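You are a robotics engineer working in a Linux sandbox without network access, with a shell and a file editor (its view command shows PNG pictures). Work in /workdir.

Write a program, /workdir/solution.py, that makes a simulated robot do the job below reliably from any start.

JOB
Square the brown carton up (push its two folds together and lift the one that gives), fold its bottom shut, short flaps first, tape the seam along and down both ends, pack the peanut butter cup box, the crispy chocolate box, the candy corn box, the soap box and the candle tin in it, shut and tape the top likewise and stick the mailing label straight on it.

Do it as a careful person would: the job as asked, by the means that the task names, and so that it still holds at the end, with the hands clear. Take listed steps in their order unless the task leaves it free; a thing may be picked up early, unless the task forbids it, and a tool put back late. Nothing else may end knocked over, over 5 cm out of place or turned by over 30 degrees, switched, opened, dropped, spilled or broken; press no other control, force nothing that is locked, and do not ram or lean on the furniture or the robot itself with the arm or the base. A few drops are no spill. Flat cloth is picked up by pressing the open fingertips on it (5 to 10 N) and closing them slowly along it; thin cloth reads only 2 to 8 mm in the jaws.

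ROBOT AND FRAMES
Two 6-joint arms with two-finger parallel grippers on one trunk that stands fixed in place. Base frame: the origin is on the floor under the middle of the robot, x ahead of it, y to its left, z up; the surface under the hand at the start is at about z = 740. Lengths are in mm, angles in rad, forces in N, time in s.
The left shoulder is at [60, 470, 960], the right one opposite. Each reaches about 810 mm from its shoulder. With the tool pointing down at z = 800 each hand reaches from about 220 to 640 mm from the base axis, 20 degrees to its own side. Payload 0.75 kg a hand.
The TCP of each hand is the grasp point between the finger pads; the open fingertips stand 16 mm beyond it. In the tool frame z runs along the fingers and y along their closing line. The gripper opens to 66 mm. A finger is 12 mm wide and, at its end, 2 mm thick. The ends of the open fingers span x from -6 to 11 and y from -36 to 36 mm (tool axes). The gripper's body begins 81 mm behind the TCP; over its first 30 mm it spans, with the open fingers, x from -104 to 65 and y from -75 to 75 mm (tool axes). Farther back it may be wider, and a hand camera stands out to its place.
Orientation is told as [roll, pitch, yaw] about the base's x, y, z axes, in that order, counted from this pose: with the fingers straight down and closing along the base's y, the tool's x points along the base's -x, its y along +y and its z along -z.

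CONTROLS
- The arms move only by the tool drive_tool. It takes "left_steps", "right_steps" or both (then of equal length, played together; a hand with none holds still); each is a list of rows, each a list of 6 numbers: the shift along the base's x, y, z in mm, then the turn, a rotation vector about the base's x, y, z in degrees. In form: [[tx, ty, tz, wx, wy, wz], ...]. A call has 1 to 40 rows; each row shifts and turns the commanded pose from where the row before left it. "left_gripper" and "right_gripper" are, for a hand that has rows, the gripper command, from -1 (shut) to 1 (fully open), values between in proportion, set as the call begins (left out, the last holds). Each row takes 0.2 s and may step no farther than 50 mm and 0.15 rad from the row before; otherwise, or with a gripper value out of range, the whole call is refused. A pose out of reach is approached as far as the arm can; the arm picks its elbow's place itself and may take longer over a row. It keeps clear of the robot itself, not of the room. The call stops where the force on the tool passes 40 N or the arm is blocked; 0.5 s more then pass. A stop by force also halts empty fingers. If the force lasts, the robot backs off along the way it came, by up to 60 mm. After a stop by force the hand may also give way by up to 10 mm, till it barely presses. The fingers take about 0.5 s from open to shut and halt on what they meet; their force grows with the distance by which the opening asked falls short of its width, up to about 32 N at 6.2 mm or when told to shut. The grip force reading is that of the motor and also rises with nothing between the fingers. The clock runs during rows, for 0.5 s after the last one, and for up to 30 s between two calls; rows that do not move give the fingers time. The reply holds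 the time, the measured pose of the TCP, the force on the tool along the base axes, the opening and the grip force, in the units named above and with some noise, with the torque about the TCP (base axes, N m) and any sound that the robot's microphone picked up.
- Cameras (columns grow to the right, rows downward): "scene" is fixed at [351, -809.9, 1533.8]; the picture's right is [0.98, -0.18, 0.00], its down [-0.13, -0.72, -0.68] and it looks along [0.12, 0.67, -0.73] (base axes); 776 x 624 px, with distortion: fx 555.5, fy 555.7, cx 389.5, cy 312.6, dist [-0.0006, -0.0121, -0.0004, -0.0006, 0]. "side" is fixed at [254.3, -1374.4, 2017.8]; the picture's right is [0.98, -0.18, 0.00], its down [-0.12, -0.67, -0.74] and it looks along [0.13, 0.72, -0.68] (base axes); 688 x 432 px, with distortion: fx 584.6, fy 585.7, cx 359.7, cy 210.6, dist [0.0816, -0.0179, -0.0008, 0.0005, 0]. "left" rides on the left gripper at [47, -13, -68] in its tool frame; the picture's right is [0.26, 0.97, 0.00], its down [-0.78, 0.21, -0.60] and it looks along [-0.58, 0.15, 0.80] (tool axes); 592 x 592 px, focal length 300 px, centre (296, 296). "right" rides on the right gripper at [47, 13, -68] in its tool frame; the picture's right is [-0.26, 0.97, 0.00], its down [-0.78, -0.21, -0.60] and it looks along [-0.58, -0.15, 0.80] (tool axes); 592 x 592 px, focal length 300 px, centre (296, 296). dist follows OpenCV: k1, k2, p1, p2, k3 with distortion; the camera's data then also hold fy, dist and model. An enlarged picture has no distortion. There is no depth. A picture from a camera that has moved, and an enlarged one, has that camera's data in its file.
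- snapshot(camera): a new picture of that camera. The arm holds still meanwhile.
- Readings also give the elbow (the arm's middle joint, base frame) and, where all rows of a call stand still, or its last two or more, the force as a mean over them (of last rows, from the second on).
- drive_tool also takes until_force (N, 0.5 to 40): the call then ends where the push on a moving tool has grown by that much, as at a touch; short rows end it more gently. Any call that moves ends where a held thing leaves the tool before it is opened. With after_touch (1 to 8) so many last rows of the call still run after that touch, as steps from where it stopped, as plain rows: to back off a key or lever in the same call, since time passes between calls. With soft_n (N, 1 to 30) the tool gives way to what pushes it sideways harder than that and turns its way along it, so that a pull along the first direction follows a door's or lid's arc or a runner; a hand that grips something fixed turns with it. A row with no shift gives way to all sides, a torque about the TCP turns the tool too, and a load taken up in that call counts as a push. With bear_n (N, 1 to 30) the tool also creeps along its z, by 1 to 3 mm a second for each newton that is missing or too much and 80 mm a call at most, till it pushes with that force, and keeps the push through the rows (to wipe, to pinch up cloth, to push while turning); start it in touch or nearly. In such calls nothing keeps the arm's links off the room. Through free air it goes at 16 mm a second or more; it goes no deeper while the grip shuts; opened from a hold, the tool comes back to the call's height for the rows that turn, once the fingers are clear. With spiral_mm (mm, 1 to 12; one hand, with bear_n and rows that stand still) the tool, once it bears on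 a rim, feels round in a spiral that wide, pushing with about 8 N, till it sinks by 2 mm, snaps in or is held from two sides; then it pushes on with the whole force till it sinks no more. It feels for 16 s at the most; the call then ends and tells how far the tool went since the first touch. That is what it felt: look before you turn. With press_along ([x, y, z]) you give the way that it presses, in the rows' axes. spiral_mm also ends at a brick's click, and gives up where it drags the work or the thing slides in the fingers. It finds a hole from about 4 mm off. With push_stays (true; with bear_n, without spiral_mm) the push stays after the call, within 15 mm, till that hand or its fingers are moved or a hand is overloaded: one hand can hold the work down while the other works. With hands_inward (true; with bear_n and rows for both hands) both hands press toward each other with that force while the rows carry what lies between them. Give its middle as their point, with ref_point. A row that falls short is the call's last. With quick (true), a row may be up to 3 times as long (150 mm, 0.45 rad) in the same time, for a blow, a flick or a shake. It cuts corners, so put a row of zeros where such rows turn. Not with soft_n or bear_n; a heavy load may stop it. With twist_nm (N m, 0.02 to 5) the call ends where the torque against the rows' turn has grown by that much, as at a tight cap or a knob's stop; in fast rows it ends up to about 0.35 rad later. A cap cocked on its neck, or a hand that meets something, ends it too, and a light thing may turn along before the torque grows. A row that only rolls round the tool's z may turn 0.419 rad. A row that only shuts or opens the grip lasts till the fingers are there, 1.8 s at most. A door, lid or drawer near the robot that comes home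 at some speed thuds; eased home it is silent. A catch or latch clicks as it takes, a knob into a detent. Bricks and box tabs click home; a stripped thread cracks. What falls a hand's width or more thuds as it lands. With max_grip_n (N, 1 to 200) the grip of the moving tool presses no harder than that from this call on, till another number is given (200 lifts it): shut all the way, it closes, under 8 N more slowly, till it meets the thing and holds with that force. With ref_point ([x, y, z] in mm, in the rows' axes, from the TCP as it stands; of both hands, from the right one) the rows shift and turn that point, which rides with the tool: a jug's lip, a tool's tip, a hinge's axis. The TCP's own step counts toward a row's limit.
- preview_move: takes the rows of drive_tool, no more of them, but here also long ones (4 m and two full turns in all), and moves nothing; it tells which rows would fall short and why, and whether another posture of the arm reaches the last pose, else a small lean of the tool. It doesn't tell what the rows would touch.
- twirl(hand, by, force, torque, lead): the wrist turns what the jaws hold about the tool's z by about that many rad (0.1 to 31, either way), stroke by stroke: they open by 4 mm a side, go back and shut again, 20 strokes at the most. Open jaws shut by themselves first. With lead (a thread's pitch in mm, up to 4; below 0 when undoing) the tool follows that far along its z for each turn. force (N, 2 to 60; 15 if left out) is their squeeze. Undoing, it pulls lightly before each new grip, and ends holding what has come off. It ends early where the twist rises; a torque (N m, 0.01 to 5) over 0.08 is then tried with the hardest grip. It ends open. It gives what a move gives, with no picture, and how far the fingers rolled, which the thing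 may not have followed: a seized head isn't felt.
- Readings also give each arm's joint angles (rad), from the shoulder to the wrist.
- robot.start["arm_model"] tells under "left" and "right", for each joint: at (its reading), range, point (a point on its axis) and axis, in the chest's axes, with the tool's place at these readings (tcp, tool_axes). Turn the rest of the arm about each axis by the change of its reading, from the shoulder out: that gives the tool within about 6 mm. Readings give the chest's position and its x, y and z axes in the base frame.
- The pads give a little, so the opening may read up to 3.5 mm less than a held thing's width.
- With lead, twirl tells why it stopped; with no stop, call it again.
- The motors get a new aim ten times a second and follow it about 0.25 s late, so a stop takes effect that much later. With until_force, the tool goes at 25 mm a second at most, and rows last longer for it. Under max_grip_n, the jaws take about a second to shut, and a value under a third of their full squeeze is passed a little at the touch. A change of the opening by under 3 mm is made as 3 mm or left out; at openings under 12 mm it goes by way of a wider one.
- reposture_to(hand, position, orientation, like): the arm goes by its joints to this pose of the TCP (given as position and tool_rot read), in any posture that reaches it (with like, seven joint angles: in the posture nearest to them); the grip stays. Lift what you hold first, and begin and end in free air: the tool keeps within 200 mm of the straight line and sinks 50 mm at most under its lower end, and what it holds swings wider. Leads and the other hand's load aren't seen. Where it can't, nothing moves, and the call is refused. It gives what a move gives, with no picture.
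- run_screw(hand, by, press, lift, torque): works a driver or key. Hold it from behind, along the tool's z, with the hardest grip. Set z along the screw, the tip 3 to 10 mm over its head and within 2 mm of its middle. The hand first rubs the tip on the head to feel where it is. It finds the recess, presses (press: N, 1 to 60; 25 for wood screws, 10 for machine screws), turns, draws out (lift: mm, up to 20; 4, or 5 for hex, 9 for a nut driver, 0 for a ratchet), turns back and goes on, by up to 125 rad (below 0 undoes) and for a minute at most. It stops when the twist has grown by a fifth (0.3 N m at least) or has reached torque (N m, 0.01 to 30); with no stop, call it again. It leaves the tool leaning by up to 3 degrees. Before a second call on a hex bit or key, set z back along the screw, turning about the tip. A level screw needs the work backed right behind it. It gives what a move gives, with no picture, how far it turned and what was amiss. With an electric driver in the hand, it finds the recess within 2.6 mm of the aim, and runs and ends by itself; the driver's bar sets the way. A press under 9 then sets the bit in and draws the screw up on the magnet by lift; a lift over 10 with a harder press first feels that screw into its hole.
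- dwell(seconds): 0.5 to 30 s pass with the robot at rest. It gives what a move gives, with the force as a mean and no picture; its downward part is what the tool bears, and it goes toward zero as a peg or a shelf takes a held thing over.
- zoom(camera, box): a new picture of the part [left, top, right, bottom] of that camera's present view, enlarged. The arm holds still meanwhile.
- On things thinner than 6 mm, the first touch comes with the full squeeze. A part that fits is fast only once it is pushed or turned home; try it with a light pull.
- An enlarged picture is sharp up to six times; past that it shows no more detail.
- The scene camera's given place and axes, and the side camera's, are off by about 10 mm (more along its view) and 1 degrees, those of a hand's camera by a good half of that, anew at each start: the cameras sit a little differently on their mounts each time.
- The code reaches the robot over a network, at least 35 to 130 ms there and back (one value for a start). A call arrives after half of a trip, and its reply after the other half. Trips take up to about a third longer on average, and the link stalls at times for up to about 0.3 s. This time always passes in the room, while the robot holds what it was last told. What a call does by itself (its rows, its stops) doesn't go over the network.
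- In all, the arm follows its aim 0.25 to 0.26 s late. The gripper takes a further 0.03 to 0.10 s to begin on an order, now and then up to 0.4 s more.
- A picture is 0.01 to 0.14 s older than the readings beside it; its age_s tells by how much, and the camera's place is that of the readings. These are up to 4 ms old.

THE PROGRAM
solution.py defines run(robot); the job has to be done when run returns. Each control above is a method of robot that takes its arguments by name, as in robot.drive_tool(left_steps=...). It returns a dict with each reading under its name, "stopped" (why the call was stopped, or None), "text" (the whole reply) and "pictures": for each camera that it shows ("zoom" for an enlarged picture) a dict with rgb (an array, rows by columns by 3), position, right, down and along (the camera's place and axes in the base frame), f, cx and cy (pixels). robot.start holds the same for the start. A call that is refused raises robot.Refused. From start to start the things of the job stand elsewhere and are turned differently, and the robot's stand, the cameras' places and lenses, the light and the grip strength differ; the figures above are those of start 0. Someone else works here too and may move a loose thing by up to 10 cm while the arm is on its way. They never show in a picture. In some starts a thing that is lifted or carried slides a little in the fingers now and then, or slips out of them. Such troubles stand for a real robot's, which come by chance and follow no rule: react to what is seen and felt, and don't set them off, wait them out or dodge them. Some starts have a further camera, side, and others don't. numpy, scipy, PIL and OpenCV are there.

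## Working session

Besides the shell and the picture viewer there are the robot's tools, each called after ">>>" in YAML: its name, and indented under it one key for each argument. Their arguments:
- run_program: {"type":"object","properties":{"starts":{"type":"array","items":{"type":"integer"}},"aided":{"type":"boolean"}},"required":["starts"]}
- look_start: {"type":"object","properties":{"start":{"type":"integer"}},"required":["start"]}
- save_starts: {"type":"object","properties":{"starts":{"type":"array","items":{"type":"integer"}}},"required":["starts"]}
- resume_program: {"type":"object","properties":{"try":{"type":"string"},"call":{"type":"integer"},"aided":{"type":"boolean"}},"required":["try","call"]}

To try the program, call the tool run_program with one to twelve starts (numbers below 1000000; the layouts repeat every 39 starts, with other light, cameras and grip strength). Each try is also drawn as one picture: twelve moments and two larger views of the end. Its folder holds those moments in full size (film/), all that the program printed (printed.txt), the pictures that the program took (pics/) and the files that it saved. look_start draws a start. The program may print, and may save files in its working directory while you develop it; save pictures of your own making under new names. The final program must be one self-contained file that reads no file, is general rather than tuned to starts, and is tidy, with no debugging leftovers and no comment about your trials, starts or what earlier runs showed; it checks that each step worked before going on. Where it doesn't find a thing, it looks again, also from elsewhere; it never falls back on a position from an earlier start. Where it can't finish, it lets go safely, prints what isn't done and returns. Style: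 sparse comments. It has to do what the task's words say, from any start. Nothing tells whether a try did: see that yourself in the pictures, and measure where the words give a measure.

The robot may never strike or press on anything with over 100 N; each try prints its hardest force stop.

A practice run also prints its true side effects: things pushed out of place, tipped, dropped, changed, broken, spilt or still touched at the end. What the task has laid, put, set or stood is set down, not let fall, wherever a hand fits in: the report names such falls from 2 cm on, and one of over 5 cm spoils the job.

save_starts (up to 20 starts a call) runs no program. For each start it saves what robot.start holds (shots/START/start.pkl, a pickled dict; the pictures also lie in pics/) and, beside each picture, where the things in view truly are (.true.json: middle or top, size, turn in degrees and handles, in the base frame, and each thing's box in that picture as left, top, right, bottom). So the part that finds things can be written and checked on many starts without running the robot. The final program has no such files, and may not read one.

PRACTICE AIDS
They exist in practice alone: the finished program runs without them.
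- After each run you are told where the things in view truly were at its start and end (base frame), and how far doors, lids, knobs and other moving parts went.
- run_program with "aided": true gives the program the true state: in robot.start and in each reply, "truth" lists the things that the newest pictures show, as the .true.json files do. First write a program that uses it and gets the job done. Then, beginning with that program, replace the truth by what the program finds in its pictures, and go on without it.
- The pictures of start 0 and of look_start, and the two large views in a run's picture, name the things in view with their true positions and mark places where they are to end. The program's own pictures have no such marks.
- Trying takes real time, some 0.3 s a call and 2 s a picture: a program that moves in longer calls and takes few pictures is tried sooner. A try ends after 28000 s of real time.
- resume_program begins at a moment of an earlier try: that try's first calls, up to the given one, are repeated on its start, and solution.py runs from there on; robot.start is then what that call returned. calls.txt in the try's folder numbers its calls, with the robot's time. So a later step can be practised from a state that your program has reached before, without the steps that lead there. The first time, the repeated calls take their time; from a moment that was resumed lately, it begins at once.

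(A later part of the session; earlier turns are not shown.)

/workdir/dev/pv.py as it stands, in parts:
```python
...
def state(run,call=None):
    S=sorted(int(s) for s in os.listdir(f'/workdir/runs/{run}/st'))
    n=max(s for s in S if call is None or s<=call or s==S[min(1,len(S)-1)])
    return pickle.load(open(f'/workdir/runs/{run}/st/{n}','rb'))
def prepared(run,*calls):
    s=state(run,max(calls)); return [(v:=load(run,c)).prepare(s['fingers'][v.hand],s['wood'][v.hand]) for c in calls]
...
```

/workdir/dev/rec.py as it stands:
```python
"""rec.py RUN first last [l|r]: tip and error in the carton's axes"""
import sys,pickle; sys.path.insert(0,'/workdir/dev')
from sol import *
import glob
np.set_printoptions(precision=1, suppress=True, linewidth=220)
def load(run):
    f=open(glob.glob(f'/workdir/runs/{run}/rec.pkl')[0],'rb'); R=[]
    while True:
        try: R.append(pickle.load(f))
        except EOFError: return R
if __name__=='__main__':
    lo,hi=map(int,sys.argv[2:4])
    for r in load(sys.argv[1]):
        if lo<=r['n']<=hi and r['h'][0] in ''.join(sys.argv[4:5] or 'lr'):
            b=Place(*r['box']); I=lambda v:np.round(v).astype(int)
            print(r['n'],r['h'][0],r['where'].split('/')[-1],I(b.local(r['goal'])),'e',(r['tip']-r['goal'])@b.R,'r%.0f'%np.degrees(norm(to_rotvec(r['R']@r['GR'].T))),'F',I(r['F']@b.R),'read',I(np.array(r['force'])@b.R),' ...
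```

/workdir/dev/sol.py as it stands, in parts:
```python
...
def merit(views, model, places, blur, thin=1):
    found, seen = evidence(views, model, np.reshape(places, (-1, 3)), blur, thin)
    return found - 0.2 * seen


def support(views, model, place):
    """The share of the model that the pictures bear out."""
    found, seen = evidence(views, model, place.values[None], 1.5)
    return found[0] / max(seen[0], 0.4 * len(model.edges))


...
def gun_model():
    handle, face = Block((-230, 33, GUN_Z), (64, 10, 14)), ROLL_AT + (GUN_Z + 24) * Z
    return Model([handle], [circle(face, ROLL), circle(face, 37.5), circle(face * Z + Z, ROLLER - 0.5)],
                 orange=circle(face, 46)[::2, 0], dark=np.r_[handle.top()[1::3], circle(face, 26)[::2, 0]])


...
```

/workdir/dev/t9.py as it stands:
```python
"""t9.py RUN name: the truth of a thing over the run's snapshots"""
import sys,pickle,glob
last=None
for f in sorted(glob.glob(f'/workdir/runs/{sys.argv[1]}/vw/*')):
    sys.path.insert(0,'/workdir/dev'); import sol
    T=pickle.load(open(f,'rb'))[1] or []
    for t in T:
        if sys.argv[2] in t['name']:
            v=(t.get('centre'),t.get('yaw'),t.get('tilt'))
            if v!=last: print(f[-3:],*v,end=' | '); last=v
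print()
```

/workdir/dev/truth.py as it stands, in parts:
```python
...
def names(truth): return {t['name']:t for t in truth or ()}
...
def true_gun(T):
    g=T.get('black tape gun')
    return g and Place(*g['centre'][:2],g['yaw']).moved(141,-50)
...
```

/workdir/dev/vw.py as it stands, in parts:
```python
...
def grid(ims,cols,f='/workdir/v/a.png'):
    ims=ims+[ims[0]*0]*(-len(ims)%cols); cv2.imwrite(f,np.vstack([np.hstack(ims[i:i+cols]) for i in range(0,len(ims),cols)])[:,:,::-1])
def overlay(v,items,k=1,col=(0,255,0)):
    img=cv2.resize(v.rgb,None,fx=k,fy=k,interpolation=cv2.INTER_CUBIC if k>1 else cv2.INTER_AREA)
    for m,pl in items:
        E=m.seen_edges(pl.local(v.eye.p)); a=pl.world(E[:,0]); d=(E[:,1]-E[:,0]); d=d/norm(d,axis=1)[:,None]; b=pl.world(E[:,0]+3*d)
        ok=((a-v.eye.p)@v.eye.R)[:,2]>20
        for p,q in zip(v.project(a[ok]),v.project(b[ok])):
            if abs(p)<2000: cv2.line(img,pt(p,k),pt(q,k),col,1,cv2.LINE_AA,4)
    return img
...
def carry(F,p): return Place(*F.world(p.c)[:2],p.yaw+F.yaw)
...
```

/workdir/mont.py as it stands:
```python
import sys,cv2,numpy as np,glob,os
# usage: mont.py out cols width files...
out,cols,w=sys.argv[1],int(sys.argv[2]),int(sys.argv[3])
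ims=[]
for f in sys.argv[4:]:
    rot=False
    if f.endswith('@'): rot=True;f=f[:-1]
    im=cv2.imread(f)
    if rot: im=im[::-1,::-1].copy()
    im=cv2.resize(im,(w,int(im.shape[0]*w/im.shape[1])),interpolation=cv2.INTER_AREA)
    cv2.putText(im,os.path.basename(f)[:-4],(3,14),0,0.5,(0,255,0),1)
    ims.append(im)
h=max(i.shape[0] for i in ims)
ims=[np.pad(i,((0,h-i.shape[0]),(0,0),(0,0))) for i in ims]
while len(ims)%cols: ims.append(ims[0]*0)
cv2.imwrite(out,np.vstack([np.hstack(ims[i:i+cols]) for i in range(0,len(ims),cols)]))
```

>>> run_program:
  starts: [67,68,57,82,41,87]
  aided: true

```text
start 67: the program ran to its end; ended at 1049 s after 526 calls; force stops 0; side effects: none; picture: runs/107_start67/film.png
truly, at the start (base frame, mm): brown carton middle [382.0, 215.0, 742.0], turned -97.0 degrees; peanut butter cup box middle [345.0, 499.0, 760.0], turned 164.0 degrees; brown carton inside top [338.0, 220.0, 828.0], turned -97.0 degrees; crispy chocolate box middle [370.0, 588.0, 759.0], turned 166.0 degrees; candy corn box middle [475.0, 462.0, 761.0], turned 161.0 degrees; soap box middle [495.0, 553.0, 761.0], turned 164.0 degrees; candle tin middle [575.0, 491.0, 764.0], turned 74.0 degrees; mailing label middle [435.0, -316.0, 821.0], turned -88.0 degrees; brown carton back wall middle [362.0, 46.0, 752.0], turned to 178.0 degrees (shut 90.0, open 0.0); brown carton back bottom flap middle [269.0, 57.0, 752.0], turned to 0.0 degrees (shut 90.0, open 0.0); brown carton back top flap middle [455.0, 35.0, 752.0], turned to 0.0 degrees (shut 90.0, open 0.0); brown carton right top flap middle [447.0, 1.0, 745.0], turned to -0.0 degrees (shut 90.0, open 0.0); black tape gun middle [422.0, -174.0, 775.0], turned 2.0 degrees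; brown carton left bottom flap middle [297.0, 261.0, 749.0], turned to 0.0 degrees (shut 90.0, open 0.0); brown carton front bottom flap middle [289.0, 226.0, 742.0], turned to 0.0 degrees (shut 90.0, open 0.0); treat board middle [449.0, 516.0, 743.0], turned 74.0 degrees
truly, at the end (base frame, mm): brown carton middle [368.0, 117.0, 792.0], turned -23.0 degrees; peanut butter cup box middle [297.0, 8.0, 761.0], turned 161.0 degrees; crispy chocolate box middle [310.0, 85.0, 760.0], turned 158.0 degrees; candy corn box middle [315.0, 86.0, 788.0], turned 158.0 degrees; soap box middle [264.0, 31.0, 792.0], turned 157.0 degrees; candle tin middle [329.0, 1.0, 791.0], turned 48.0 degrees; mailing label middle [327.0, -6.0, 845.0], turned 68.0 degrees; brown carton back top flap middle [323.0, -6.0, 843.0], turned to 90.2 degrees (shut 90.0, open 0.0); brown carton front top flap middle [351.0, 77.0, 843.0], turned to 90.2 degrees (shut 90.0, open 0.0); brown carton left top flap middle [265.0, 68.0, 839.0], turned to 89.9 degrees (shut 90.0, open 0.0); brown carton back wall middle [306.0, -45.0, 792.0], turned to 92.2 degrees (shut 90.0, open 0.0); brown carton right top flap middle [409.0, 4.0, 837.0], turned to 93.0 degrees (shut 90.0, open 0.0); brown carton left wall middle [224.0, 83.0, 792.0], turned to 87.8 degrees (shut 90.0, open 0.0); black tape gun middle [426.0, -175.0, 775.0], turned 3.0 degrees; brown carton right wall middle [449.0, -12.0, 792.0], turned to 87.8 degrees (shut 90.0, open 0.0); brown carton left bottom flap middle [265.0, 68.0, 745.0], turned to 89.7 degrees (shut 90.0, open 0.0)
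truly, parts that move: brown carton back wall turns from 90 (shut) to 0 (open) degrees: 178 at the start, 45 to 178 on the way, 92.2 at the end; brown carton back bottom flap turns from 90 (shut) to 0 (open) degrees: 0 at the start, 0 to 90.4 on the way, 90 at the end; brown carton back top flap turns from 90 (shut) to 0 (open) degrees: 0 at the start, -0.5 to 90.3 on the way, 90.2 at the end; brown carton right top flap turns from 90 (shut) to 0 (open) degrees: -0 at the start, -0 to 153.7 on the way, 93 at the end; brown carton left bottom flap turns from 90 (shut) to 0 (open) degrees: 0 at the start, -4.1 to 154.8 on the way, 89.7 at the end; brown carton front bottom flap turns from 90 (shut) to 0 (open) degrees: 0 at the start, 0 to 90.4 on the way, 90 at the end; brown carton left wall turns from 90 (shut) to 0 (open) degrees: 2 at the start, 2 to 135 on the way, 87.8 at the end; brown carton left top flap turns from 90 (shut) to 0 (open) degrees: 0 at the start, 0 to 101.9 on the way, 89.9 at the end
The label is 0.3 degrees off straight.

start 68: the program ran to its end; ended at 1209 s after 611 calls; force stops 0; side effects: none; picture: runs/107_start68/film.png
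truly, at the start (base frame, mm): brown carton middle [439.0, 75.0, 742.0], turned -90.0 degrees; peanut butter cup box middle [607.0, 418.0, 760.0], turned 16.0 degrees; brown carton inside top [394.0, 75.0, 828.0], turned -90.0 degrees; crispy chocolate box middle [632.0, 328.0, 759.0], turned 18.0 degrees; candy corn box middle [477.0, 382.0, 761.0], turned 13.0 degrees; soap box middle [507.0, 294.0, 761.0], turned 16.0 degrees; candle tin middle [407.0, 305.0, 764.0], turned -74.0 degrees; mailing label middle [464.0, -469.0, 821.0], turned -90.0 degrees; brown carton back bottom flap middle [345.0, -95.0, 752.0], turned to 0.0 degrees (shut 90.0, open 0.0); brown carton back wall middle [439.0, -95.0, 752.0], turned to 178.0 degrees (shut 90.0, open 0.0); brown carton front bottom flap middle [345.0, 75.0, 742.0], turned to 0.0 degrees (shut 90.0, open 0.0); brown carton left bottom flap middle [349.0, 110.0, 749.0], turned to 0.0 degrees (shut 90.0, open 0.0); brown carton back top flap middle [533.0, -95.0, 752.0], turned to 0.0 degrees (shut 90.0, open 0.0); brown carton left wall middle [439.0, 110.0, 749.0], turned to 2.0 degrees (shut 90.0, open 0.0); treat board middle [528.0, 349.0, 743.0], turned -74.0 degrees; brown carton front top flap middle [533.0, 75.0, 742.0], turned to 0.0 degrees (shut 90.0, open 0.0)
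truly, at the end (base frame, mm): brown carton middle [441.0, 60.0, 792.0], turned -31.0 degrees; peanut butter cup box middle [351.0, -29.0, 761.0], turned -29.0 degrees; brown carton inside top [397.0, -15.0, 748.0], turned -31.0 degrees; crispy chocolate box middle [385.0, 36.0, 760.0], turned -30.0 degrees; candy corn box middle [381.0, 39.0, 788.0], turned -30.0 degrees; soap box middle [321.0, -12.0, 790.0], turned -32.0 degrees; candle tin middle [383.0, -44.0, 793.0], turned -79.0 degrees; mailing label middle [384.0, -53.0, 845.0], turned 60.0 degrees; brown carton left top flap middle [332.0, 25.0, 839.0], turned to 89.9 degrees (shut 90.0, open 0.0); brown carton back top flap middle [379.0, -55.0, 843.0], turned to 90.2 degrees (shut 90.0, open 0.0); brown carton front top flap middle [419.0, 23.0, 843.0], turned to 90.2 degrees (shut 90.0, open 0.0); brown carton back wall middle [357.0, -92.0, 792.0], turned to 92.1 degrees (shut 90.0, open 0.0); brown carton right top flap middle [466.0, -58.0, 836.0], turned to 94.5 degrees (shut 90.0, open 0.0); brown carton left wall middle [294.0, 46.0, 792.0], turned to 87.9 degrees (shut 90.0, open 0.0); brown carton right wall middle [504.0, -79.0, 792.0], turned to 87.9 degrees (shut 90.0, open 0.0); brown carton left bottom flap middle [332.0, 25.0, 745.0], turned to 89.7 degrees (shut 90.0, open 0.0)
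truly, parts that move: brown carton back bottom flap turns from 90 (shut) to 0 (open) degrees: 0 at the start, 0 to 90.5 on the way, 90 at the end; brown carton back wall turns from 90 (shut) to 0 (open) degrees: 178 at the start, 45 to 178 on the way, 92.1 at the end; brown carton front bottom flap turns from 90 (shut) to 0 (open) degrees: 0 at the start, 0 to 90.4 on the way, 90 at the end; brown carton left bottom flap turns from 90 (shut) to 0 (open) degrees: 0 at the start, -0.2 to 155 on the way, 89.7 at the end; brown carton back top flap turns from 90 (shut) to 0 (open) degrees: 0 at the start, -0.7 to 90.3 on the way, 90.2 at the end; brown carton left wall turns from 90 (shut) to 0 (open) degrees: 2 at the start, 2 to 135 on the way, 87.9 at the end; brown carton front top flap turns from 90 (shut) to 0 (open) degrees: 0 at the start, 0 to 90.3 on the way, 90.2 at the end; brown carton right wall turns from 90 (shut) to 0 (open) degrees: 2 at the start, 2 to 135 on the way, 87.9 at the end
Trying to tape the bottom: the tape does not cover the seam and both ends
The label is 1.5 degrees off straight.

start 57: the program ran to its end; ended at 1113 s after 559 calls; force stops 0; side effects: none; picture: runs/107_start57/film.png
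truly, at the start (base frame, mm): brown carton middle [407.0, 74.0, 742.0], turned -82.0 degrees; peanut butter cup box middle [523.0, 291.0, 760.0], turned 177.0 degrees; brown carton inside top [363.0, 67.0, 828.0], turned -82.0 degrees; crispy chocolate box middle [528.0, 384.0, 759.0], turned 179.0 degrees; candy corn box middle [658.0, 284.0, 761.0], turned 174.0 degrees; soap box middle [658.0, 377.0, 761.0], turned 177.0 degrees; candle tin middle [749.0, 335.0, 764.0], turned 87.0 degrees; mailing label middle [466.0, -459.0, 821.0], turned -85.0 degrees; brown carton back bottom flap middle [338.0, -108.0, 752.0], turned to 0.0 degrees (shut 90.0, open 0.0); brown carton back wall middle [431.0, -95.0, 752.0], turned to 178.0 degrees (shut 90.0, open 0.0); brown carton front bottom flap middle [314.0, 61.0, 742.0], turned to 0.0 degrees (shut 90.0, open 0.0); brown carton right bottom flap middle [347.0, -142.0, 745.0], turned to -0.0 degrees (shut 90.0, open 0.0); brown carton left bottom flap middle [313.0, 96.0, 749.0], turned to 0.0 degrees (shut 90.0, open 0.0); brown carton right wall middle [436.0, -130.0, 745.0], turned to 2.0 degrees (shut 90.0, open 0.0); brown carton left wall middle [402.0, 108.0, 749.0], turned to 2.0 degrees (shut 90.0, open 0.0); brown carton back top flap middle [524.0, -81.0, 752.0], turned to 0.0 degrees (shut 90.0, open 0.0)
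truly, at the end (base frame, mm): brown carton middle [439.0, 54.0, 792.0], turned -32.0 degrees; peanut butter cup box middle [350.0, -41.0, 761.0], turned 150.0 degrees; brown carton inside top [392.0, -20.0, 748.0], turned -32.0 degrees; crispy chocolate box middle [376.0, 33.0, 760.0], turned 149.0 degrees; candy corn box middle [380.0, 30.0, 788.0], turned 149.0 degrees; soap box middle [327.0, -14.0, 791.0], turned 147.0 degrees; candle tin middle [382.0, -50.0, 791.0], turned 43.0 degrees; mailing label middle [376.0, -59.0, 846.0], turned 58.0 degrees; brown carton left top flap middle [329.0, 22.0, 839.0], turned to 89.9 degrees (shut 90.0, open 0.0); brown carton back top flap middle [375.0, -60.0, 843.0], turned to 90.2 degrees (shut 90.0, open 0.0); brown carton front top flap middle [416.0, 17.0, 843.0], turned to 90.1 degrees (shut 90.0, open 0.0); brown carton back wall middle [352.0, -97.0, 792.0], turned to 92.2 degrees (shut 90.0, open 0.0); brown carton right top flap middle [461.0, -65.0, 836.0], turned to 94.7 degrees (shut 90.0, open 0.0); brown carton left wall middle [292.0, 43.0, 792.0], turned to 87.8 degrees (shut 90.0, open 0.0); brown carton right wall middle [498.0, -86.0, 792.0], turned to 87.8 degrees (shut 90.0, open 0.0); brown carton left bottom flap middle [329.0, 22.0, 745.0], turned to 89.7 degrees (shut 90.0, open 0.0)
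truly, parts that move: brown carton back bottom flap turns from 90 (shut) to 0 (open) degrees: 0 at the start, 0 to 90.5 on the way, 90 at the end; brown carton back wall turns from 90 (shut) to 0 (open) degrees: 178 at the start, 45 to 178 on the way, 92.2 at the end; brown carton front bottom flap turns from 90 (shut) to 0 (open) degrees: 0 at the start, 0 to 90.5 on the way, 90 at the end; brown carton right bottom flap turns from 90 (shut) to 0 (open) degrees: -0 at the start, -0.5 to 154.6 on the way, 90 at the end; brown carton left bottom flap turns from 90 (shut) to 0 (open) degrees: 0 at the start, -0.6 to 155.6 on the way, 89.7 at the end; brown carton right wall turns from 90 (shut) to 0 (open) degrees: 2 at the start, 2 to 135 on the way, 87.8 at the end; brown carton left wall turns from 90 (shut) to 0 (open) degrees: 2 at the start, 2 to 135 on the way, 87.8 at the end; brown carton back top flap turns from 90 (shut) to 0 (open) degrees: 0 at the start, 0 to 90.3 on the way, 90.2 at the end
Trying to pack the candy corn box: stopped in row 5 (left hand): the held thing left the tool; the commanded pose is now the measured one
The label is 0.2 degrees off straight.

start 82: the program ran to its end; ended at 1039 s after 485 calls; force stops 0; side effects: none; picture: runs/107_start82/film.png
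truly, at the start (base frame, mm): brown carton middle [389.0, 125.0, 742.0], turned -90.0 degrees; peanut butter cup box middle [398.0, 327.0, 760.0], turned 178.0 degrees; brown carton inside top [344.0, 125.0, 828.0], turned -90.0 degrees; crispy chocolate box middle [400.0, 420.0, 759.0], turned -180.0 degrees; candy corn box middle [533.0, 323.0, 761.0], turned 175.0 degrees; soap box middle [530.0, 416.0, 761.0], turned 178.0 degrees; candle tin middle [622.0, 376.0, 764.0], turned 88.0 degrees; mailing label middle [414.0, -419.0, 821.0], turned -90.0 degrees; brown carton back bottom flap middle [295.0, -45.0, 752.0], turned to 0.0 degrees (shut 90.0, open 0.0); brown carton right bottom flap middle [299.0, -80.0, 745.0], turned to -0.0 degrees (shut 90.0, open 0.0); brown carton front bottom flap middle [295.0, 125.0, 742.0], turned to 0.0 degrees (shut 90.0, open 0.0); brown carton back wall middle [389.0, -45.0, 752.0], turned to 178.0 degrees (shut 90.0, open 0.0); brown carton left bottom flap middle [299.0, 160.0, 749.0], turned to 0.0 degrees (shut 90.0, open 0.0); brown carton right wall middle [389.0, -80.0, 745.0], turned to 2.0 degrees (shut 90.0, open 0.0); brown carton left wall middle [389.0, 160.0, 749.0], turned to 2.0 degrees (shut 90.0, open 0.0); brown carton back top flap middle [483.0, -45.0, 752.0], turned to 0.0 degrees (shut 90.0, open 0.0)
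truly, at the end (base frame, mm): brown carton middle [427.0, 60.0, 792.0], turned -31.0 degrees; peanut butter cup box middle [343.0, -35.0, 761.0], turned 152.0 degrees; brown carton inside top [382.0, -15.0, 748.0], turned -31.0 degrees; crispy chocolate box middle [369.0, 39.0, 760.0], turned 149.0 degrees; candy corn box middle [374.0, 36.0, 788.0], turned 149.0 degrees; soap box middle [313.0, -9.0, 792.0], turned 149.0 degrees; candle tin middle [373.0, -47.0, 791.0], turned 68.0 degrees; mailing label middle [367.0, -52.0, 846.0], turned 59.0 degrees; brown carton back top flap middle [365.0, -55.0, 843.0], turned to 90.2 degrees (shut 90.0, open 0.0); brown carton left top flap middle [318.0, 25.0, 839.0], turned to 89.9 degrees (shut 90.0, open 0.0); brown carton front top flap middle [405.0, 23.0, 843.0], turned to 90.1 degrees (shut 90.0, open 0.0); brown carton back wall middle [343.0, -92.0, 792.0], turned to 92.2 degrees (shut 90.0, open 0.0); brown carton right top flap middle [452.0, -58.0, 837.0], turned to 93.4 degrees (shut 90.0, open 0.0); brown carton left wall middle [280.0, 46.0, 792.0], turned to 87.8 degrees (shut 90.0, open 0.0); black tape gun middle [411.0, -278.0, 775.0], turned 0.0 degrees; brown carton right wall middle [490.0, -79.0, 792.0], turned to 87.8 degrees (shut 90.0, open 0.0)
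truly, parts that move: brown carton back bottom flap turns from 90 (shut) to 0 (open) degrees: 0 at the start, 0 to 90.5 on the way, 90 at the end; brown carton right bottom flap turns from 90 (shut) to 0 (open) degrees: -0 at the start, -0.4 to 156.5 on the way, 90.8 at the end; brown carton front bottom flap turns from 90 (shut) to 0 (open) degrees: 0 at the start, 0 to 90.5 on the way, 90 at the end; brown carton back wall turns from 90 (shut) to 0 (open) degrees: 178 at the start, 45 to 178 on the way, 92.2 at the end; brown carton left bottom flap turns from 90 (shut) to 0 (open) degrees: 0 at the start, -0.3 to 155.3 on the way, 89.7 at the end; brown carton right wall turns from 90 (shut) to 0 (open) degrees: 2 at the start, 2 to 135 on the way, 87.8 at the end; brown carton left wall turns from 90 (shut) to 0 (open) degrees: 2 at the start, 2 to 135 on the way, 87.8 at the end; brown carton back top flap turns from 90 (shut) to 0 (open) degrees: 0 at the start, 0 to 90.3 on the way, 90.2 at the end
The label is 0.1 degrees off straight.

start 41: the program ran to its end; ended at 1120 s after 546 calls; force stops 5, the hardest at 56 N; side effects: none; picture: runs/107_start41/film.png
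truly, at the start (base frame, mm): brown carton middle [442.0, 1.0, 742.0], turned -102.0 degrees; peanut butter cup box middle [337.0, 436.0, 760.0], turned 96.0 degrees; brown carton inside top [399.0, 10.0, 828.0], turned -102.0 degrees; crispy chocolate box middle [430.0, 445.0, 759.0], turned 98.0 degrees; candy corn box middle [350.0, 302.0, 761.0], turned 93.0 degrees; soap box middle [442.0, 316.0, 761.0], turned 96.0 degrees; candle tin middle [413.0, 220.0, 764.0], turned 6.0 degrees; mailing label middle [490.0, -537.0, 821.0], turned -79.0 degrees; brown carton front bottom flap middle [351.0, 21.0, 742.0], turned to 0.0 degrees (shut 90.0, open 0.0); brown carton back bottom flap middle [314.0, -145.0, 752.0], turned to 0.0 degrees (shut 90.0, open 0.0); brown carton left bottom flap middle [362.0, 54.0, 749.0], turned to 0.0 degrees (shut 90.0, open 0.0); brown carton back wall middle [406.0, -165.0, 752.0], turned to 178.0 degrees (shut 90.0, open 0.0); brown carton left wall middle [450.0, 35.0, 749.0], turned to 2.0 degrees (shut 90.0, open 0.0); brown carton right bottom flap middle [311.0, -181.0, 745.0], turned to -0.0 degrees (shut 90.0, open 0.0); brown carton right wall middle [399.0, -200.0, 745.0], turned to 2.0 degrees (shut 90.0, open 0.0); treat board middle [391.0, 346.0, 743.0], turned 6.0 degrees
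truly, at the end (base frame, mm): brown carton middle [442.0, 50.0, 792.0], turned -32.0 degrees; peanut butter cup box middle [347.0, -36.0, 761.0], turned 148.0 degrees; brown carton inside top [396.0, -23.0, 748.0], turned -32.0 degrees; crispy chocolate box middle [381.0, 31.0, 760.0], turned 147.0 degrees; candy corn box middle [383.0, 32.0, 788.0], turned 149.0 degrees; soap box middle [318.0, -14.0, 790.0], turned 149.0 degrees; candle tin middle [385.0, -51.0, 793.0], turned 17.0 degrees; mailing label middle [492.0, -537.0, 821.0], turned -79.0 degrees; brown carton back top flap middle [374.0, -71.0, 869.0], turned to 53.2 degrees (shut 90.0, open 0.0); brown carton front top flap middle [424.0, 21.0, 869.0], turned to 52.6 degrees (shut 90.0, open 0.0); brown carton left top flap middle [333.0, 18.0, 840.0], turned to 88.9 degrees (shut 90.0, open 0.0); brown carton back wall middle [356.0, -100.0, 792.0], turned to 92.2 degrees (shut 90.0, open 0.0); brown carton right top flap middle [465.0, -68.0, 835.0], turned to 94.9 degrees (shut 90.0, open 0.0); brown carton left wall middle [295.0, 39.0, 792.0], turned to 87.8 degrees (shut 90.0, open 0.0); brown carton right wall middle [502.0, -90.0, 792.0], turned to 87.8 degrees (shut 90.0, open 0.0); brown carton left bottom flap middle [333.0, 18.0, 745.0], turned to 89.7 degrees (shut 90.0, open 0.0)
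truly, parts that move: brown carton front bottom flap turns from 90 (shut) to 0 (open) degrees: 0 at the start, 0 to 90.6 on the way, 90 at the end; brown carton back bottom flap turns from 90 (shut) to 0 (open) degrees: 0 at the start, 0 to 90.5 on the way, 90 at the end; brown carton left bottom flap turns from 90 (shut) to 0 (open) degrees: 0 at the start, -1.3 to 156.9 on the way, 89.7 at the end; brown carton back wall turns from 90 (shut) to 0 (open) degrees: 178 at the start, 45 to 178 on the way, 92.2 at the end; brown carton left wall turns from 90 (shut) to 0 (open) degrees: 2 at the start, 2 to 135 on the way, 87.8 at the end; brown carton right bottom flap turns from 90 (shut) to 0 (open) degrees: -0 at the start, -0.5 to 156.6 on the way, 91.1 at the end; brown carton right wall turns from 90 (shut) to 0 (open) degrees: 2 at the start, 2 to 135 on the way, 87.8 at the end; brown carton right top flap turns from 90 (shut) to 0 (open) degrees: -0 at the start, -0.9 to 156.4 on the way, 94.9 at the end
Trying to tape the bottom: the handle of the tape gun is not in the hand
Trying to tape the top: stopped in row 1 (right hand): the force on the tool passed its limit at 40 N (the readings are from after the stop); the commanded pose is now the measured one
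Trying to tape the top: the right hand cannot reach [ 618. -325.  848.]
Trying to tape the top: stopped in row 10 (right hand): the force on the tool passed its limit at 50 N (the readings are from after the stop); the commanded pose is now the measured one
Trying to tape the top: stopped in row 7 (right hand): the force on the tool passed its limit at 52 N (the readings are from after the stop); the commanded pose is now the measured one
Trying to tape the top: stopped in row 7 (right hand): the force on the tool passed its limit at 53 N (the readings are from after the stop); the commanded pose is now the measured one
Trying to tape the top: stopped in row 8 (right hand): the force on the tool passed its limit at 56 N (the readings are from after the stop); the commanded pose is now the measured one
Trying to tape the top: the right hand cannot reach [ 665. -421.  783.]

start 87: the program ran to its end; ended at 1134 s after 534 calls; force stops 0; side effects: none; picture: runs/107_start87/film.png
truly, at the start (base frame, mm): brown carton middle [440.0, 94.0, 742.0], turned -110.0 degrees; peanut butter cup box middle [446.0, 312.0, 760.0], turned -161.0 degrees; brown carton inside top [398.0, 109.0, 828.0], turned -110.0 degrees; crispy chocolate box middle [416.0, 400.0, 759.0], turned -159.0 degrees; candy corn box middle [574.0, 356.0, 761.0], turned -164.0 degrees; soap box middle [539.0, 442.0, 761.0], turned -161.0 degrees; candle tin middle [639.0, 437.0, 764.0], turned 109.0 degrees; mailing label middle [502.0, -467.0, 821.0], turned -73.0 degrees; brown carton back bottom flap middle [295.0, -35.0, 752.0], turned to 0.0 degrees (shut 90.0, open 0.0); brown carton back wall middle [383.0, -66.0, 752.0], turned to 178.0 degrees (shut 90.0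, open 0.0); brown carton back top flap middle [472.0, -98.0, 752.0], turned to 0.0 degrees (shut 90.0, open 0.0); brown carton front bottom flap middle [352.0, 125.0, 742.0], turned to 0.0 degrees (shut 90.0, open 0.0); brown carton left bottom flap middle [367.0, 157.0, 749.0], turned to 0.0 degrees (shut 90.0, open 0.0); brown carton left wall middle [452.0, 127.0, 749.0], turned to 2.0 degrees (shut 90.0, open 0.0); brown carton front top flap middle [529.0, 62.0, 742.0], turned to 0.0 degrees (shut 90.0, open 0.0); brown carton left top flap middle [537.0, 97.0, 749.0], turned to 0.0 degrees (shut 90.0, open 0.0)
truly, at the end (base frame, mm): brown carton middle [440.0, 52.0, 792.0], turned -32.0 degrees; peanut butter cup box middle [351.0, -44.0, 761.0], turned 151.0 degrees; brown carton inside top [394.0, -21.0, 748.0], turned -32.0 degrees; crispy chocolate box middle [380.0, 30.0, 760.0], turned 148.0 degrees; candy corn box middle [380.0, 30.0, 788.0], turned 150.0 degrees; soap box middle [326.0, -21.0, 791.0], turned 150.0 degrees; candle tin middle [386.0, -54.0, 791.0], turned 81.0 degrees; mailing label middle [382.0, -61.0, 846.0], turned 58.0 degrees; brown carton left top flap middle [331.0, 20.0, 839.0], turned to 89.9 degrees (shut 90.0, open 0.0); brown carton back top flap middle [376.0, -62.0, 843.0], turned to 90.1 degrees (shut 90.0, open 0.0); brown carton front top flap middle [417.0, 16.0, 843.0], turned to 90.1 degrees (shut 90.0, open 0.0); brown carton back wall middle [354.0, -99.0, 792.0], turned to 92.2 degrees (shut 90.0, open 0.0); brown carton right top flap middle [463.0, -66.0, 836.0], turned to 93.8 degrees (shut 90.0, open 0.0); brown carton left wall middle [293.0, 41.0, 792.0], turned to 87.8 degrees (shut 90.0, open 0.0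); brown carton right wall middle [500.0, -88.0, 792.0], turned to 87.8 degrees (shut 90.0, open 0.0); black tape gun middle [455.0, -277.0, 775.0], turned -37.0 degrees
truly, parts that move: brown carton back bottom flap turns from 90 (shut) to 0 (open) degrees: 0 at the start, 0 to 90.5 on the way, 90 at the end; brown carton back wall turns from 90 (shut) to 0 (open) degrees: 178 at the start, 45 to 178 on the way, 92.2 at the end; brown carton back top flap turns from 90 (shut) to 0 (open) degrees: 0 at the start, -1.4 to 90.3 on the way, 90.1 at the end; brown carton front bottom flap turns from 90 (shut) to 0 (open) degrees: 0 at the start, 0 to 90.5 on the way, 90 at the end; brown carton left bottom flap turns from 90 (shut) to 0 (open) degrees: 0 at the start, -0.4 to 156.4 on the way, 89.7 at the end; brown carton left wall turns from 90 (shut) to 0 (open) degrees: 2 at the start, 2 to 135 on the way, 87.8 at the end; brown carton front top flap turns from 90 (shut) to 0 (open) degrees: 0 at the start, 0 to 90.3 on the way, 90.1 at the end; brown carton left top flap turns from 90 (shut) to 0 (open) degrees: 0 at the start, -0.6 to 103.2 on the way, 89.9 at the end
Trying to tape the bottom: the tape gun does not sit in the hand as it should
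The label is 0.0 degrees off straight.
```

```bash
cd /workdir; ./lg 107_start41 | grep -v "heard\|^  \[.*\(pean\|cris\|cand\|soap\)" | cut -c1-200; echo; ./lg 107_start87 | sed -n '/tape the bottom/,/lay the/p' | cut -c1-200
```

```text
-- find the things @0 t=0
  frame (-3.6, -2.6) turned 1.0 edge (244.9, 61.1) turned 1.0
-- square the carton up @27 t=58
  [38] flat [346.8 -55.2  -0.6] d[4.7 0.8] -2 sl2  s0.38
  [67] tube [403.5 -89.2   1.8] d[-6.9 -1. ] -0 sl92  s0.53 ERR[-2.4  2.7] -1.0 wall92
-- stand it bottom up @67 t=143
  [79] bott [379.5  -1.3   1. ] d[-5.5 -1.3] 1 sl90  s0.33
-- fold the bottom's short flaps @79 t=177
  [91] bott [379.8  -1.6   2.3] d[ 0.2 -0.3] 1 sl90 sL94 sR94 s0.38
-- fold the bottom's long flaps @91 t=218
  [104] bott [380.9  -3.4   9.1] d[ 1.1 -1.9] 7 sl88 lL54 lR52 s0.40
-- tape the bottom @104 t=254
  PRINT the handle of the tape gun is not in the hand
-- tape the bottom #1 @131 t=310
  [135] tape gun moved[-1.5 -7.3] -5 s0.89 
  [137] tape gun moved[0.8 1.2] 1 s0.87 err[2.4 4.3] 0.6
  [140] tape gun moved[-0.7 -0.5] -0 s0.90 err[1.7 3.7] 0.5
  grasp 11.4 [4.  0.  3.5]
  [206] bott [388.2 -23.3  60.3] d[0.6 1.1] -0 sl88 lL78 lR72 s0.38
  bare 0
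-- lay the carton on its side @209 t=478
  [219] bott [383.2   2.6   4.1] d[-1.8  2.6] 4 sl88  s0.31 ERR[-0.5  3.3] -0.4 wall88
-- stand it upright @231 t=533
-- pack the peanut butter cup box @243 t=564
-- pack the crispy chocolate box @270 t=606
-- pack the candy corn box @296 t=646
-- pack the soap box @321 t=683
-- pack the candle tin @346 t=721
-- fold the top's short flaps @370 t=755
  [379] upri [308.9 -23.9  -1.3] d[-2.4 -3.5] -1 sl92 sL62 sR96 s0.38
-- fold the top's long flaps @379 t=792
  [401] upri [307.5 -20.8  -0.5] d[-1.4  3.1] 1 sl92 lL54 lR52 s0.42
-- tape the top @401 t=848
  [412] tape gun moved[ 12.6 -14.4] -2 s0.88 
  STOP 420 tape/take_gun stopped in row 1 (right hand): the force on the tool passed its limit at 40 N
  PRINT stopped in row 1 (right hand): the force on the tool passed its limit at 40 N
  [430] upri [410.1 -29.6  57. ] d[2.8 1.5] 0 sl92  s0.38
-- tape the top #1 @430 t=906
  [441] upri [396.3 -19.7  59.1] d[ 0.9 -8.9] -0 sl92  s0.40
  [443] tape gun moved[-135.6  -48.7] -81 s0.53 err[-129.1  -55.4] -72.6
  [445] tape gun moved[-52.9 -49.2] -36 s0.78 err[-191.8  -19.7] 71.9
  [447] tape gun moved[-62.8 -52.7] -40 s0.74 err[-222.4   56.4] 31.9
  [452] tape gun moved[-68.1 -57.5] -44 s0.72 err[-195.   141.2] -12.4
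  PRINT the right hand cannot reach [ 618. -325.  848.]
-- tape the top #2 @461 t=968
  [463] tape gun moved[-131.   -57.9] -73 s0.62 err[-54.6 169.5] -85.8
  [467] tape gun moved[10.4 11.5] 7 s0.68 err[-66.8 179. ] -78.6
  STOP 468 tape/take_gun/slide_gun_home stopped in row 10 (right hand): the force on the tool passed its limit at 50 N
  PRINT stopped in row 10 (right hand): the force on the tool passed its limit at 50 N
-- tape the top #3 @478 t=999
  [480] tape gun moved[-6.5 -5.5] -3 s0.57 err[-60.1 173.8] -81.9
  [484] tape gun moved[5.  3.2] 2 s0.72 err[-64.  178.3] -80.0
  STOP 485 tape/take_gun/slide_gun_home stopped in row 7 (right hand): the force on the tool passed its limit at 52 N
  PRINT stopped in row 7 (right hand): the force on the tool passed its limit at 52 N
-- tape the top #4 @495 t=1029
  [497] tape gun moved[-5.6 -3.9] -2 s0.58 err[-59.2 173.4] -82.1
  [501] tape gun moved[5.1 3.6] 2 s0.71 err[-63.5 178. ] -80.0
  STOP 502 tape/take_gun/slide_gun_home stopped in row 7 (right hand): the force on the tool passed its limit at 53 N
  PRINT stopped in row 7 (right hand): the force on the tool passed its limit at 53 N
-- tape the top #5 @512 t=1059
  [514] tape gun moved[-0.9  3.4] 2 s0.60 err[-67.7 176.5] -78.3
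  [519] tape gun moved[-0.4 -5.6] -3 s0.78 err[-62.1 177.3] -81.3
  STOP 520 tape/take_gun/slide_gun_home stopped in row 8 (right hand): the force on the tool passed its limit at 56 N
  PRINT stopped in row 8 (right hand): the force on the tool passed its limit at 56 N
-- tape the top #6 @530 t=1090
  [532] tape gun moved[-108.4  -61. ] -61 s0.67 err[14.5 79.3] 38.2
  [536] tape gun moved[-54.9 -51. ] -37 s0.86 err[2.9 5.3] 0.7
  PRINT the right hand cannot reach [ 665. -421.  783.]
END ['tape the top', 'stick the label on'] @546 t=1120

-- tape the bottom @101 t=248
  PRINT the tape gun does not sit in the hand as it should
-- tape the bottom #1 @145 t=343
  [159] tape gun moved[70.8 -7.6] -3 s0.86 
  grasp 3.3 [1. 0. 0.]
  [227] bott [396.5 -31.9  58.1] d[-1.3  0.3] -0 sl88 lL76 lR69 s0.40
  bare 0
  heard 181:r 182:r 183:r 186:r 187:r 188:r 191:rr 192:rr 193:r 195:r 196:r 197:rr 205:r 207:r 208:r 209:S
-- lay the carton on its side @230 t=520
```

View /workdir/runs/107_start41/film.png

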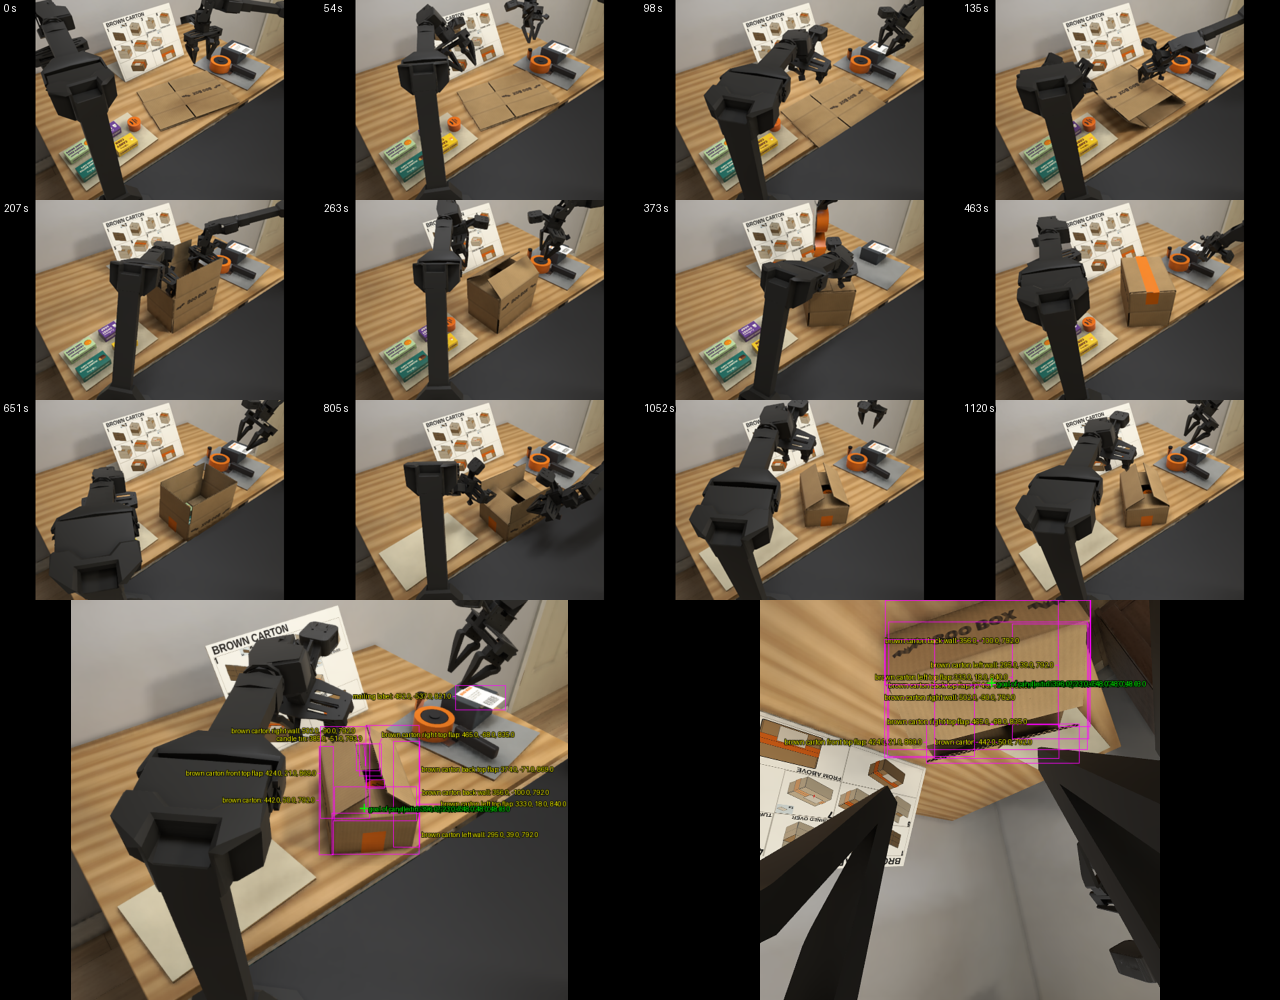

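```bash
cd /workdir && ./py dev/rec.py 107_start41 108 124 r q; ./py dev/rec.py 107_start41 410 423 r q; ./py dev/t9.py 107_start87 "black tape gun" | awk 'NR%1==0' | head -50; ./lg 107_start87 | sed -n '/tape the top/,$p'
```

```text
108 r twist [  45 -140  907] e [-0.1 -1.5 -0.2] r0 F [0 0 0] read [-5 -3 -1] o66 [  63   54  128   18  127 -138] 
109 r twist [  49 -165  917] e [-2.  -0.6 -2.1] r1 F [0 0 0] read [ 6  3 -1] o66 [  58   51  131   18  130 -142] 
110 r rise [  49 -165 1008] e [ 1.2 -1.7 -2. ] r0 F [0 0 0] read [-5 -1 -1] o66 [  58   48  104   16  157 -135] 
111 r inspect [ -77 -179 1123] e [ 1.2 -0.5 -1.4] r0 F [0 0 0] read [3 2 2] o66 [ 73 -16 157   7 132 -40] 
114 r reach_for_gun [-320 -238  908] e [-0.2  0.5 -1.1] r0 F [0 0 0] read [0 1 1] o66 [  53   -2  243 -150   73 -199] 
116 r reach_for_gun [-317 -236  817] e [-0.8  1.  -0.3] r0 F [0 0 0] read [1 0 1] o66 [  39   20  250 -205   48 -129] 
118 r take_gun [-317 -236  796] e [-0.8  1.6 -1.1] r0 F [0 0 0] read [0 0 2] o50 [  36   27  251 -227   47 -106] 
119 r take_gun [-316 -235  756] e [ 1.7 -2.1  4. ] r1 F [0 0 0] read [-4  5 15] o49 [  30   40  250 -268   51  -61] 
120 r take_gun [-316 -235  756] e [ 2.9 -3.3  4.8] r2 F [0 0 0] read [ 0  0 13] o49 [  30   41  250 -270   52  -60] 
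121 r take_gun [-316 -235  756] e [ 3.  -3.   4.6] r2 F [0 0 0] read [ 0  2 17] o49 [  30   41  251 -272   54  -58] 
122 r take_gun [-316 -235  756] e [ 2.6 -3.1  4.5] r3 F [0 0 0] read [ 0  2 22] o49 [  30   42  252 -273   56  -56] 
123 r take_gun [-316 -235  756] e [ 1.3 -2.3  2.5] r3 F [0 0 0] read [ 0  0 20] o27 [  30   42  252 -274   56  -53] 
124 r let_go [-316 -235  756] e [ 2.8 -2.7  4.6] r2 F [0 0 0] read [-1  2  5] o24 [  30   40  250 -268   50  -60] 
411 r reach_for_gun [-310 -234  908] e [-0.4 -0.3 -1.6] r0 F [0 0 0] read [0 0 2] o66 [  53   -1  243 -151   74 -198] 
413 r reach_for_gun [-305 -249  817] e [-1.4  0.5 -0.1] r0 F [0 0 0] read [-2  3  2] o66 [  35   22  245 -203   47 -132] 
415 r take_gun [-305 -248  796] e [-1.8  0.9 -1.7] r0 F [0 0 0] read [ 1 -1  1] o50 [  32   29  246 -224   45 -110] 
416 r take_gun [-305 -247  756] e [ 1.5 -2.6  4.5] r1 F [0 0 0] read [-5  4 13] o49 [  26   42  245 -265   48  -66] 
417 r take_gun [-305 -247  756] e [ 1.8 -3.   4.3] r2 F [0 0 0] read [-2  1 15] o49 [  27   42  246 -266   50  -64] 
418 r take_gun [-305 -247  756] e [ 3.  -3.4  4.8] r2 F [0 0 0] read [-2  2 19] o49 [  27   43  246 -268   51  -62] 
419 r take_gun [-305 -247  756] e [ 2.4 -3.3  4.8] r3 F [0 0 0] read [-1  0 21] o49 [  27   43  246 -269   53  -60] 
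420 r take_gun [-305 -247  756] e [ 1.9 -2.   2.5] r3 F [0 0 0] read [ 0 -1  2] o30 [  27   44  247 -270   53  -58] 
421 r let_go [-303 -249  759] e [ 0.2 -0.4  0.3] r1 F [0 0 0] read [-2  2 -1] o30 [  27   44  246 -269   53  -60] 
422 r let_go [-303 -249  759] e [-0.1 -3.9  4.1] r1 F [0 0 0] read [-1  0  2] o65 [  26   43  246 -269   53  -58] 
423 r let_go [-310 -234  787] e [ 1.5 -2.2  1.3] r0 F [0 0 0] read [ 2 -2 -3] o66 [  29   30  253 -260   47  -68] 
004 [455.0, -332.0, 775.0] 17.0 0 | 126 [605.0, -104.0, 972.0] 61.0 111 | 159 [525.0, -313.0, 775.0] 14.0 0 | 173 [584.0, -150.0, 1042.0] 55.0 90 | 174 [584.0, -150.0, 1042.0] 56.0 90 | 430 [461.0, -337.0, 775.0] 13.0 0 | 444 [588.0, -141.0, 1013.0] 66.0 92 | 503 [465.0, -343.0, 775.0] 14.0 0 | 533 [455.0, -277.0, 775.0] -37.0 0 | 
-- tape the top @417 t=887
  [428] upri [401.5 -23.5  58.4] d[ 2.2 -0.5] 0 sl92  s0.43
  [430] tape gun moved[  2.1 -14.7] -3 s0.84 
  grasp 4.8 [3.5 0.  4. ]
  [501] upri [401.8 -23.   58.3] d[ 0.6 -0. ] -0 sl92 lL88 lR69 s0.37
  bare 0
  heard 454:r 455:r 456:r 459:r 460:r 461:r 464:rr 465:rr 466:r 467:r 468:r 469:rr 479:r 481:r 482:r 483:SrS
-- stick the label on @504 t=1070
  [506] label moved[ 10.5 -12.2] -12 s0.74 err[0.  0.6] 0.2
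  hold [-9.2 -7.5  0. ] [-0. -0. -4.]
  [534] label on  moved[-7.5 -2.1] 0 s0.83 err[-0.1 -0.3] 0.1
  PRINT The label is 0.0 degrees off straight.
END DONE @534 t=1134
```

```bash
cd /workdir && cat > dev/t13.py <<'E'
import sys; sys.path.insert(0,'/workdir/dev')
from vw import *
import pv
ims=[]
run=sys.argv[1]
for c in map(int,sys.argv[2:]):
    s=pv.state(run,c); V=pv.prepared(run,c); m=gun_model()
    g=true_gun(names(V[0].truth))
    im=V[0].rgb
    if g: q=carry(s['F'],g); im=overlay(V[0],[(m,q)],1,(0,255,0)); print(c,q,f'{support(V,m,q):.2f}',merit(V,m,q.values,1))
    ims.append(cv2.resize(im,(430,430)))
grid(ims,3)
E
./py dev/t13.py 107_start41 412 415 443 445 467 480
```

```text
412 (623.7, -425.5) turned 10.0 0.61 [81.7]Traceback (most recent call last):
  File "/workdir/dev/t13.py", line 7, in <module>
    s=pv.state(run,c); V=pv.prepared(run,c); m=gun_model()
                         ~~~~~~~~~~~^^^^^^^
  File "/workdir/dev/pv.py", line 19, in prepared
    s=state(run,max(calls)); return [(v:=load(run,c)).prepare(s['fingers'][v.hand],s['wood'][v.hand]) for c in calls]
                                         ~~~~^^^^^^^
  File "/workdir/dev/pv.py", line 10, in load
    st,truth,carton,expected,kinds=pickle.load(open(f'/workdir/runs/{run}/vw/{call:03d}','rb'))
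                                               ~~~~^^^^^^^^^^^^^^^^^^^^^^^^^^^^^^^^^^^^^^^^^^^
FileNotFoundError: [Errno 2] No such file or directory: '/workdir/runs/107_start41/vw/415'
```

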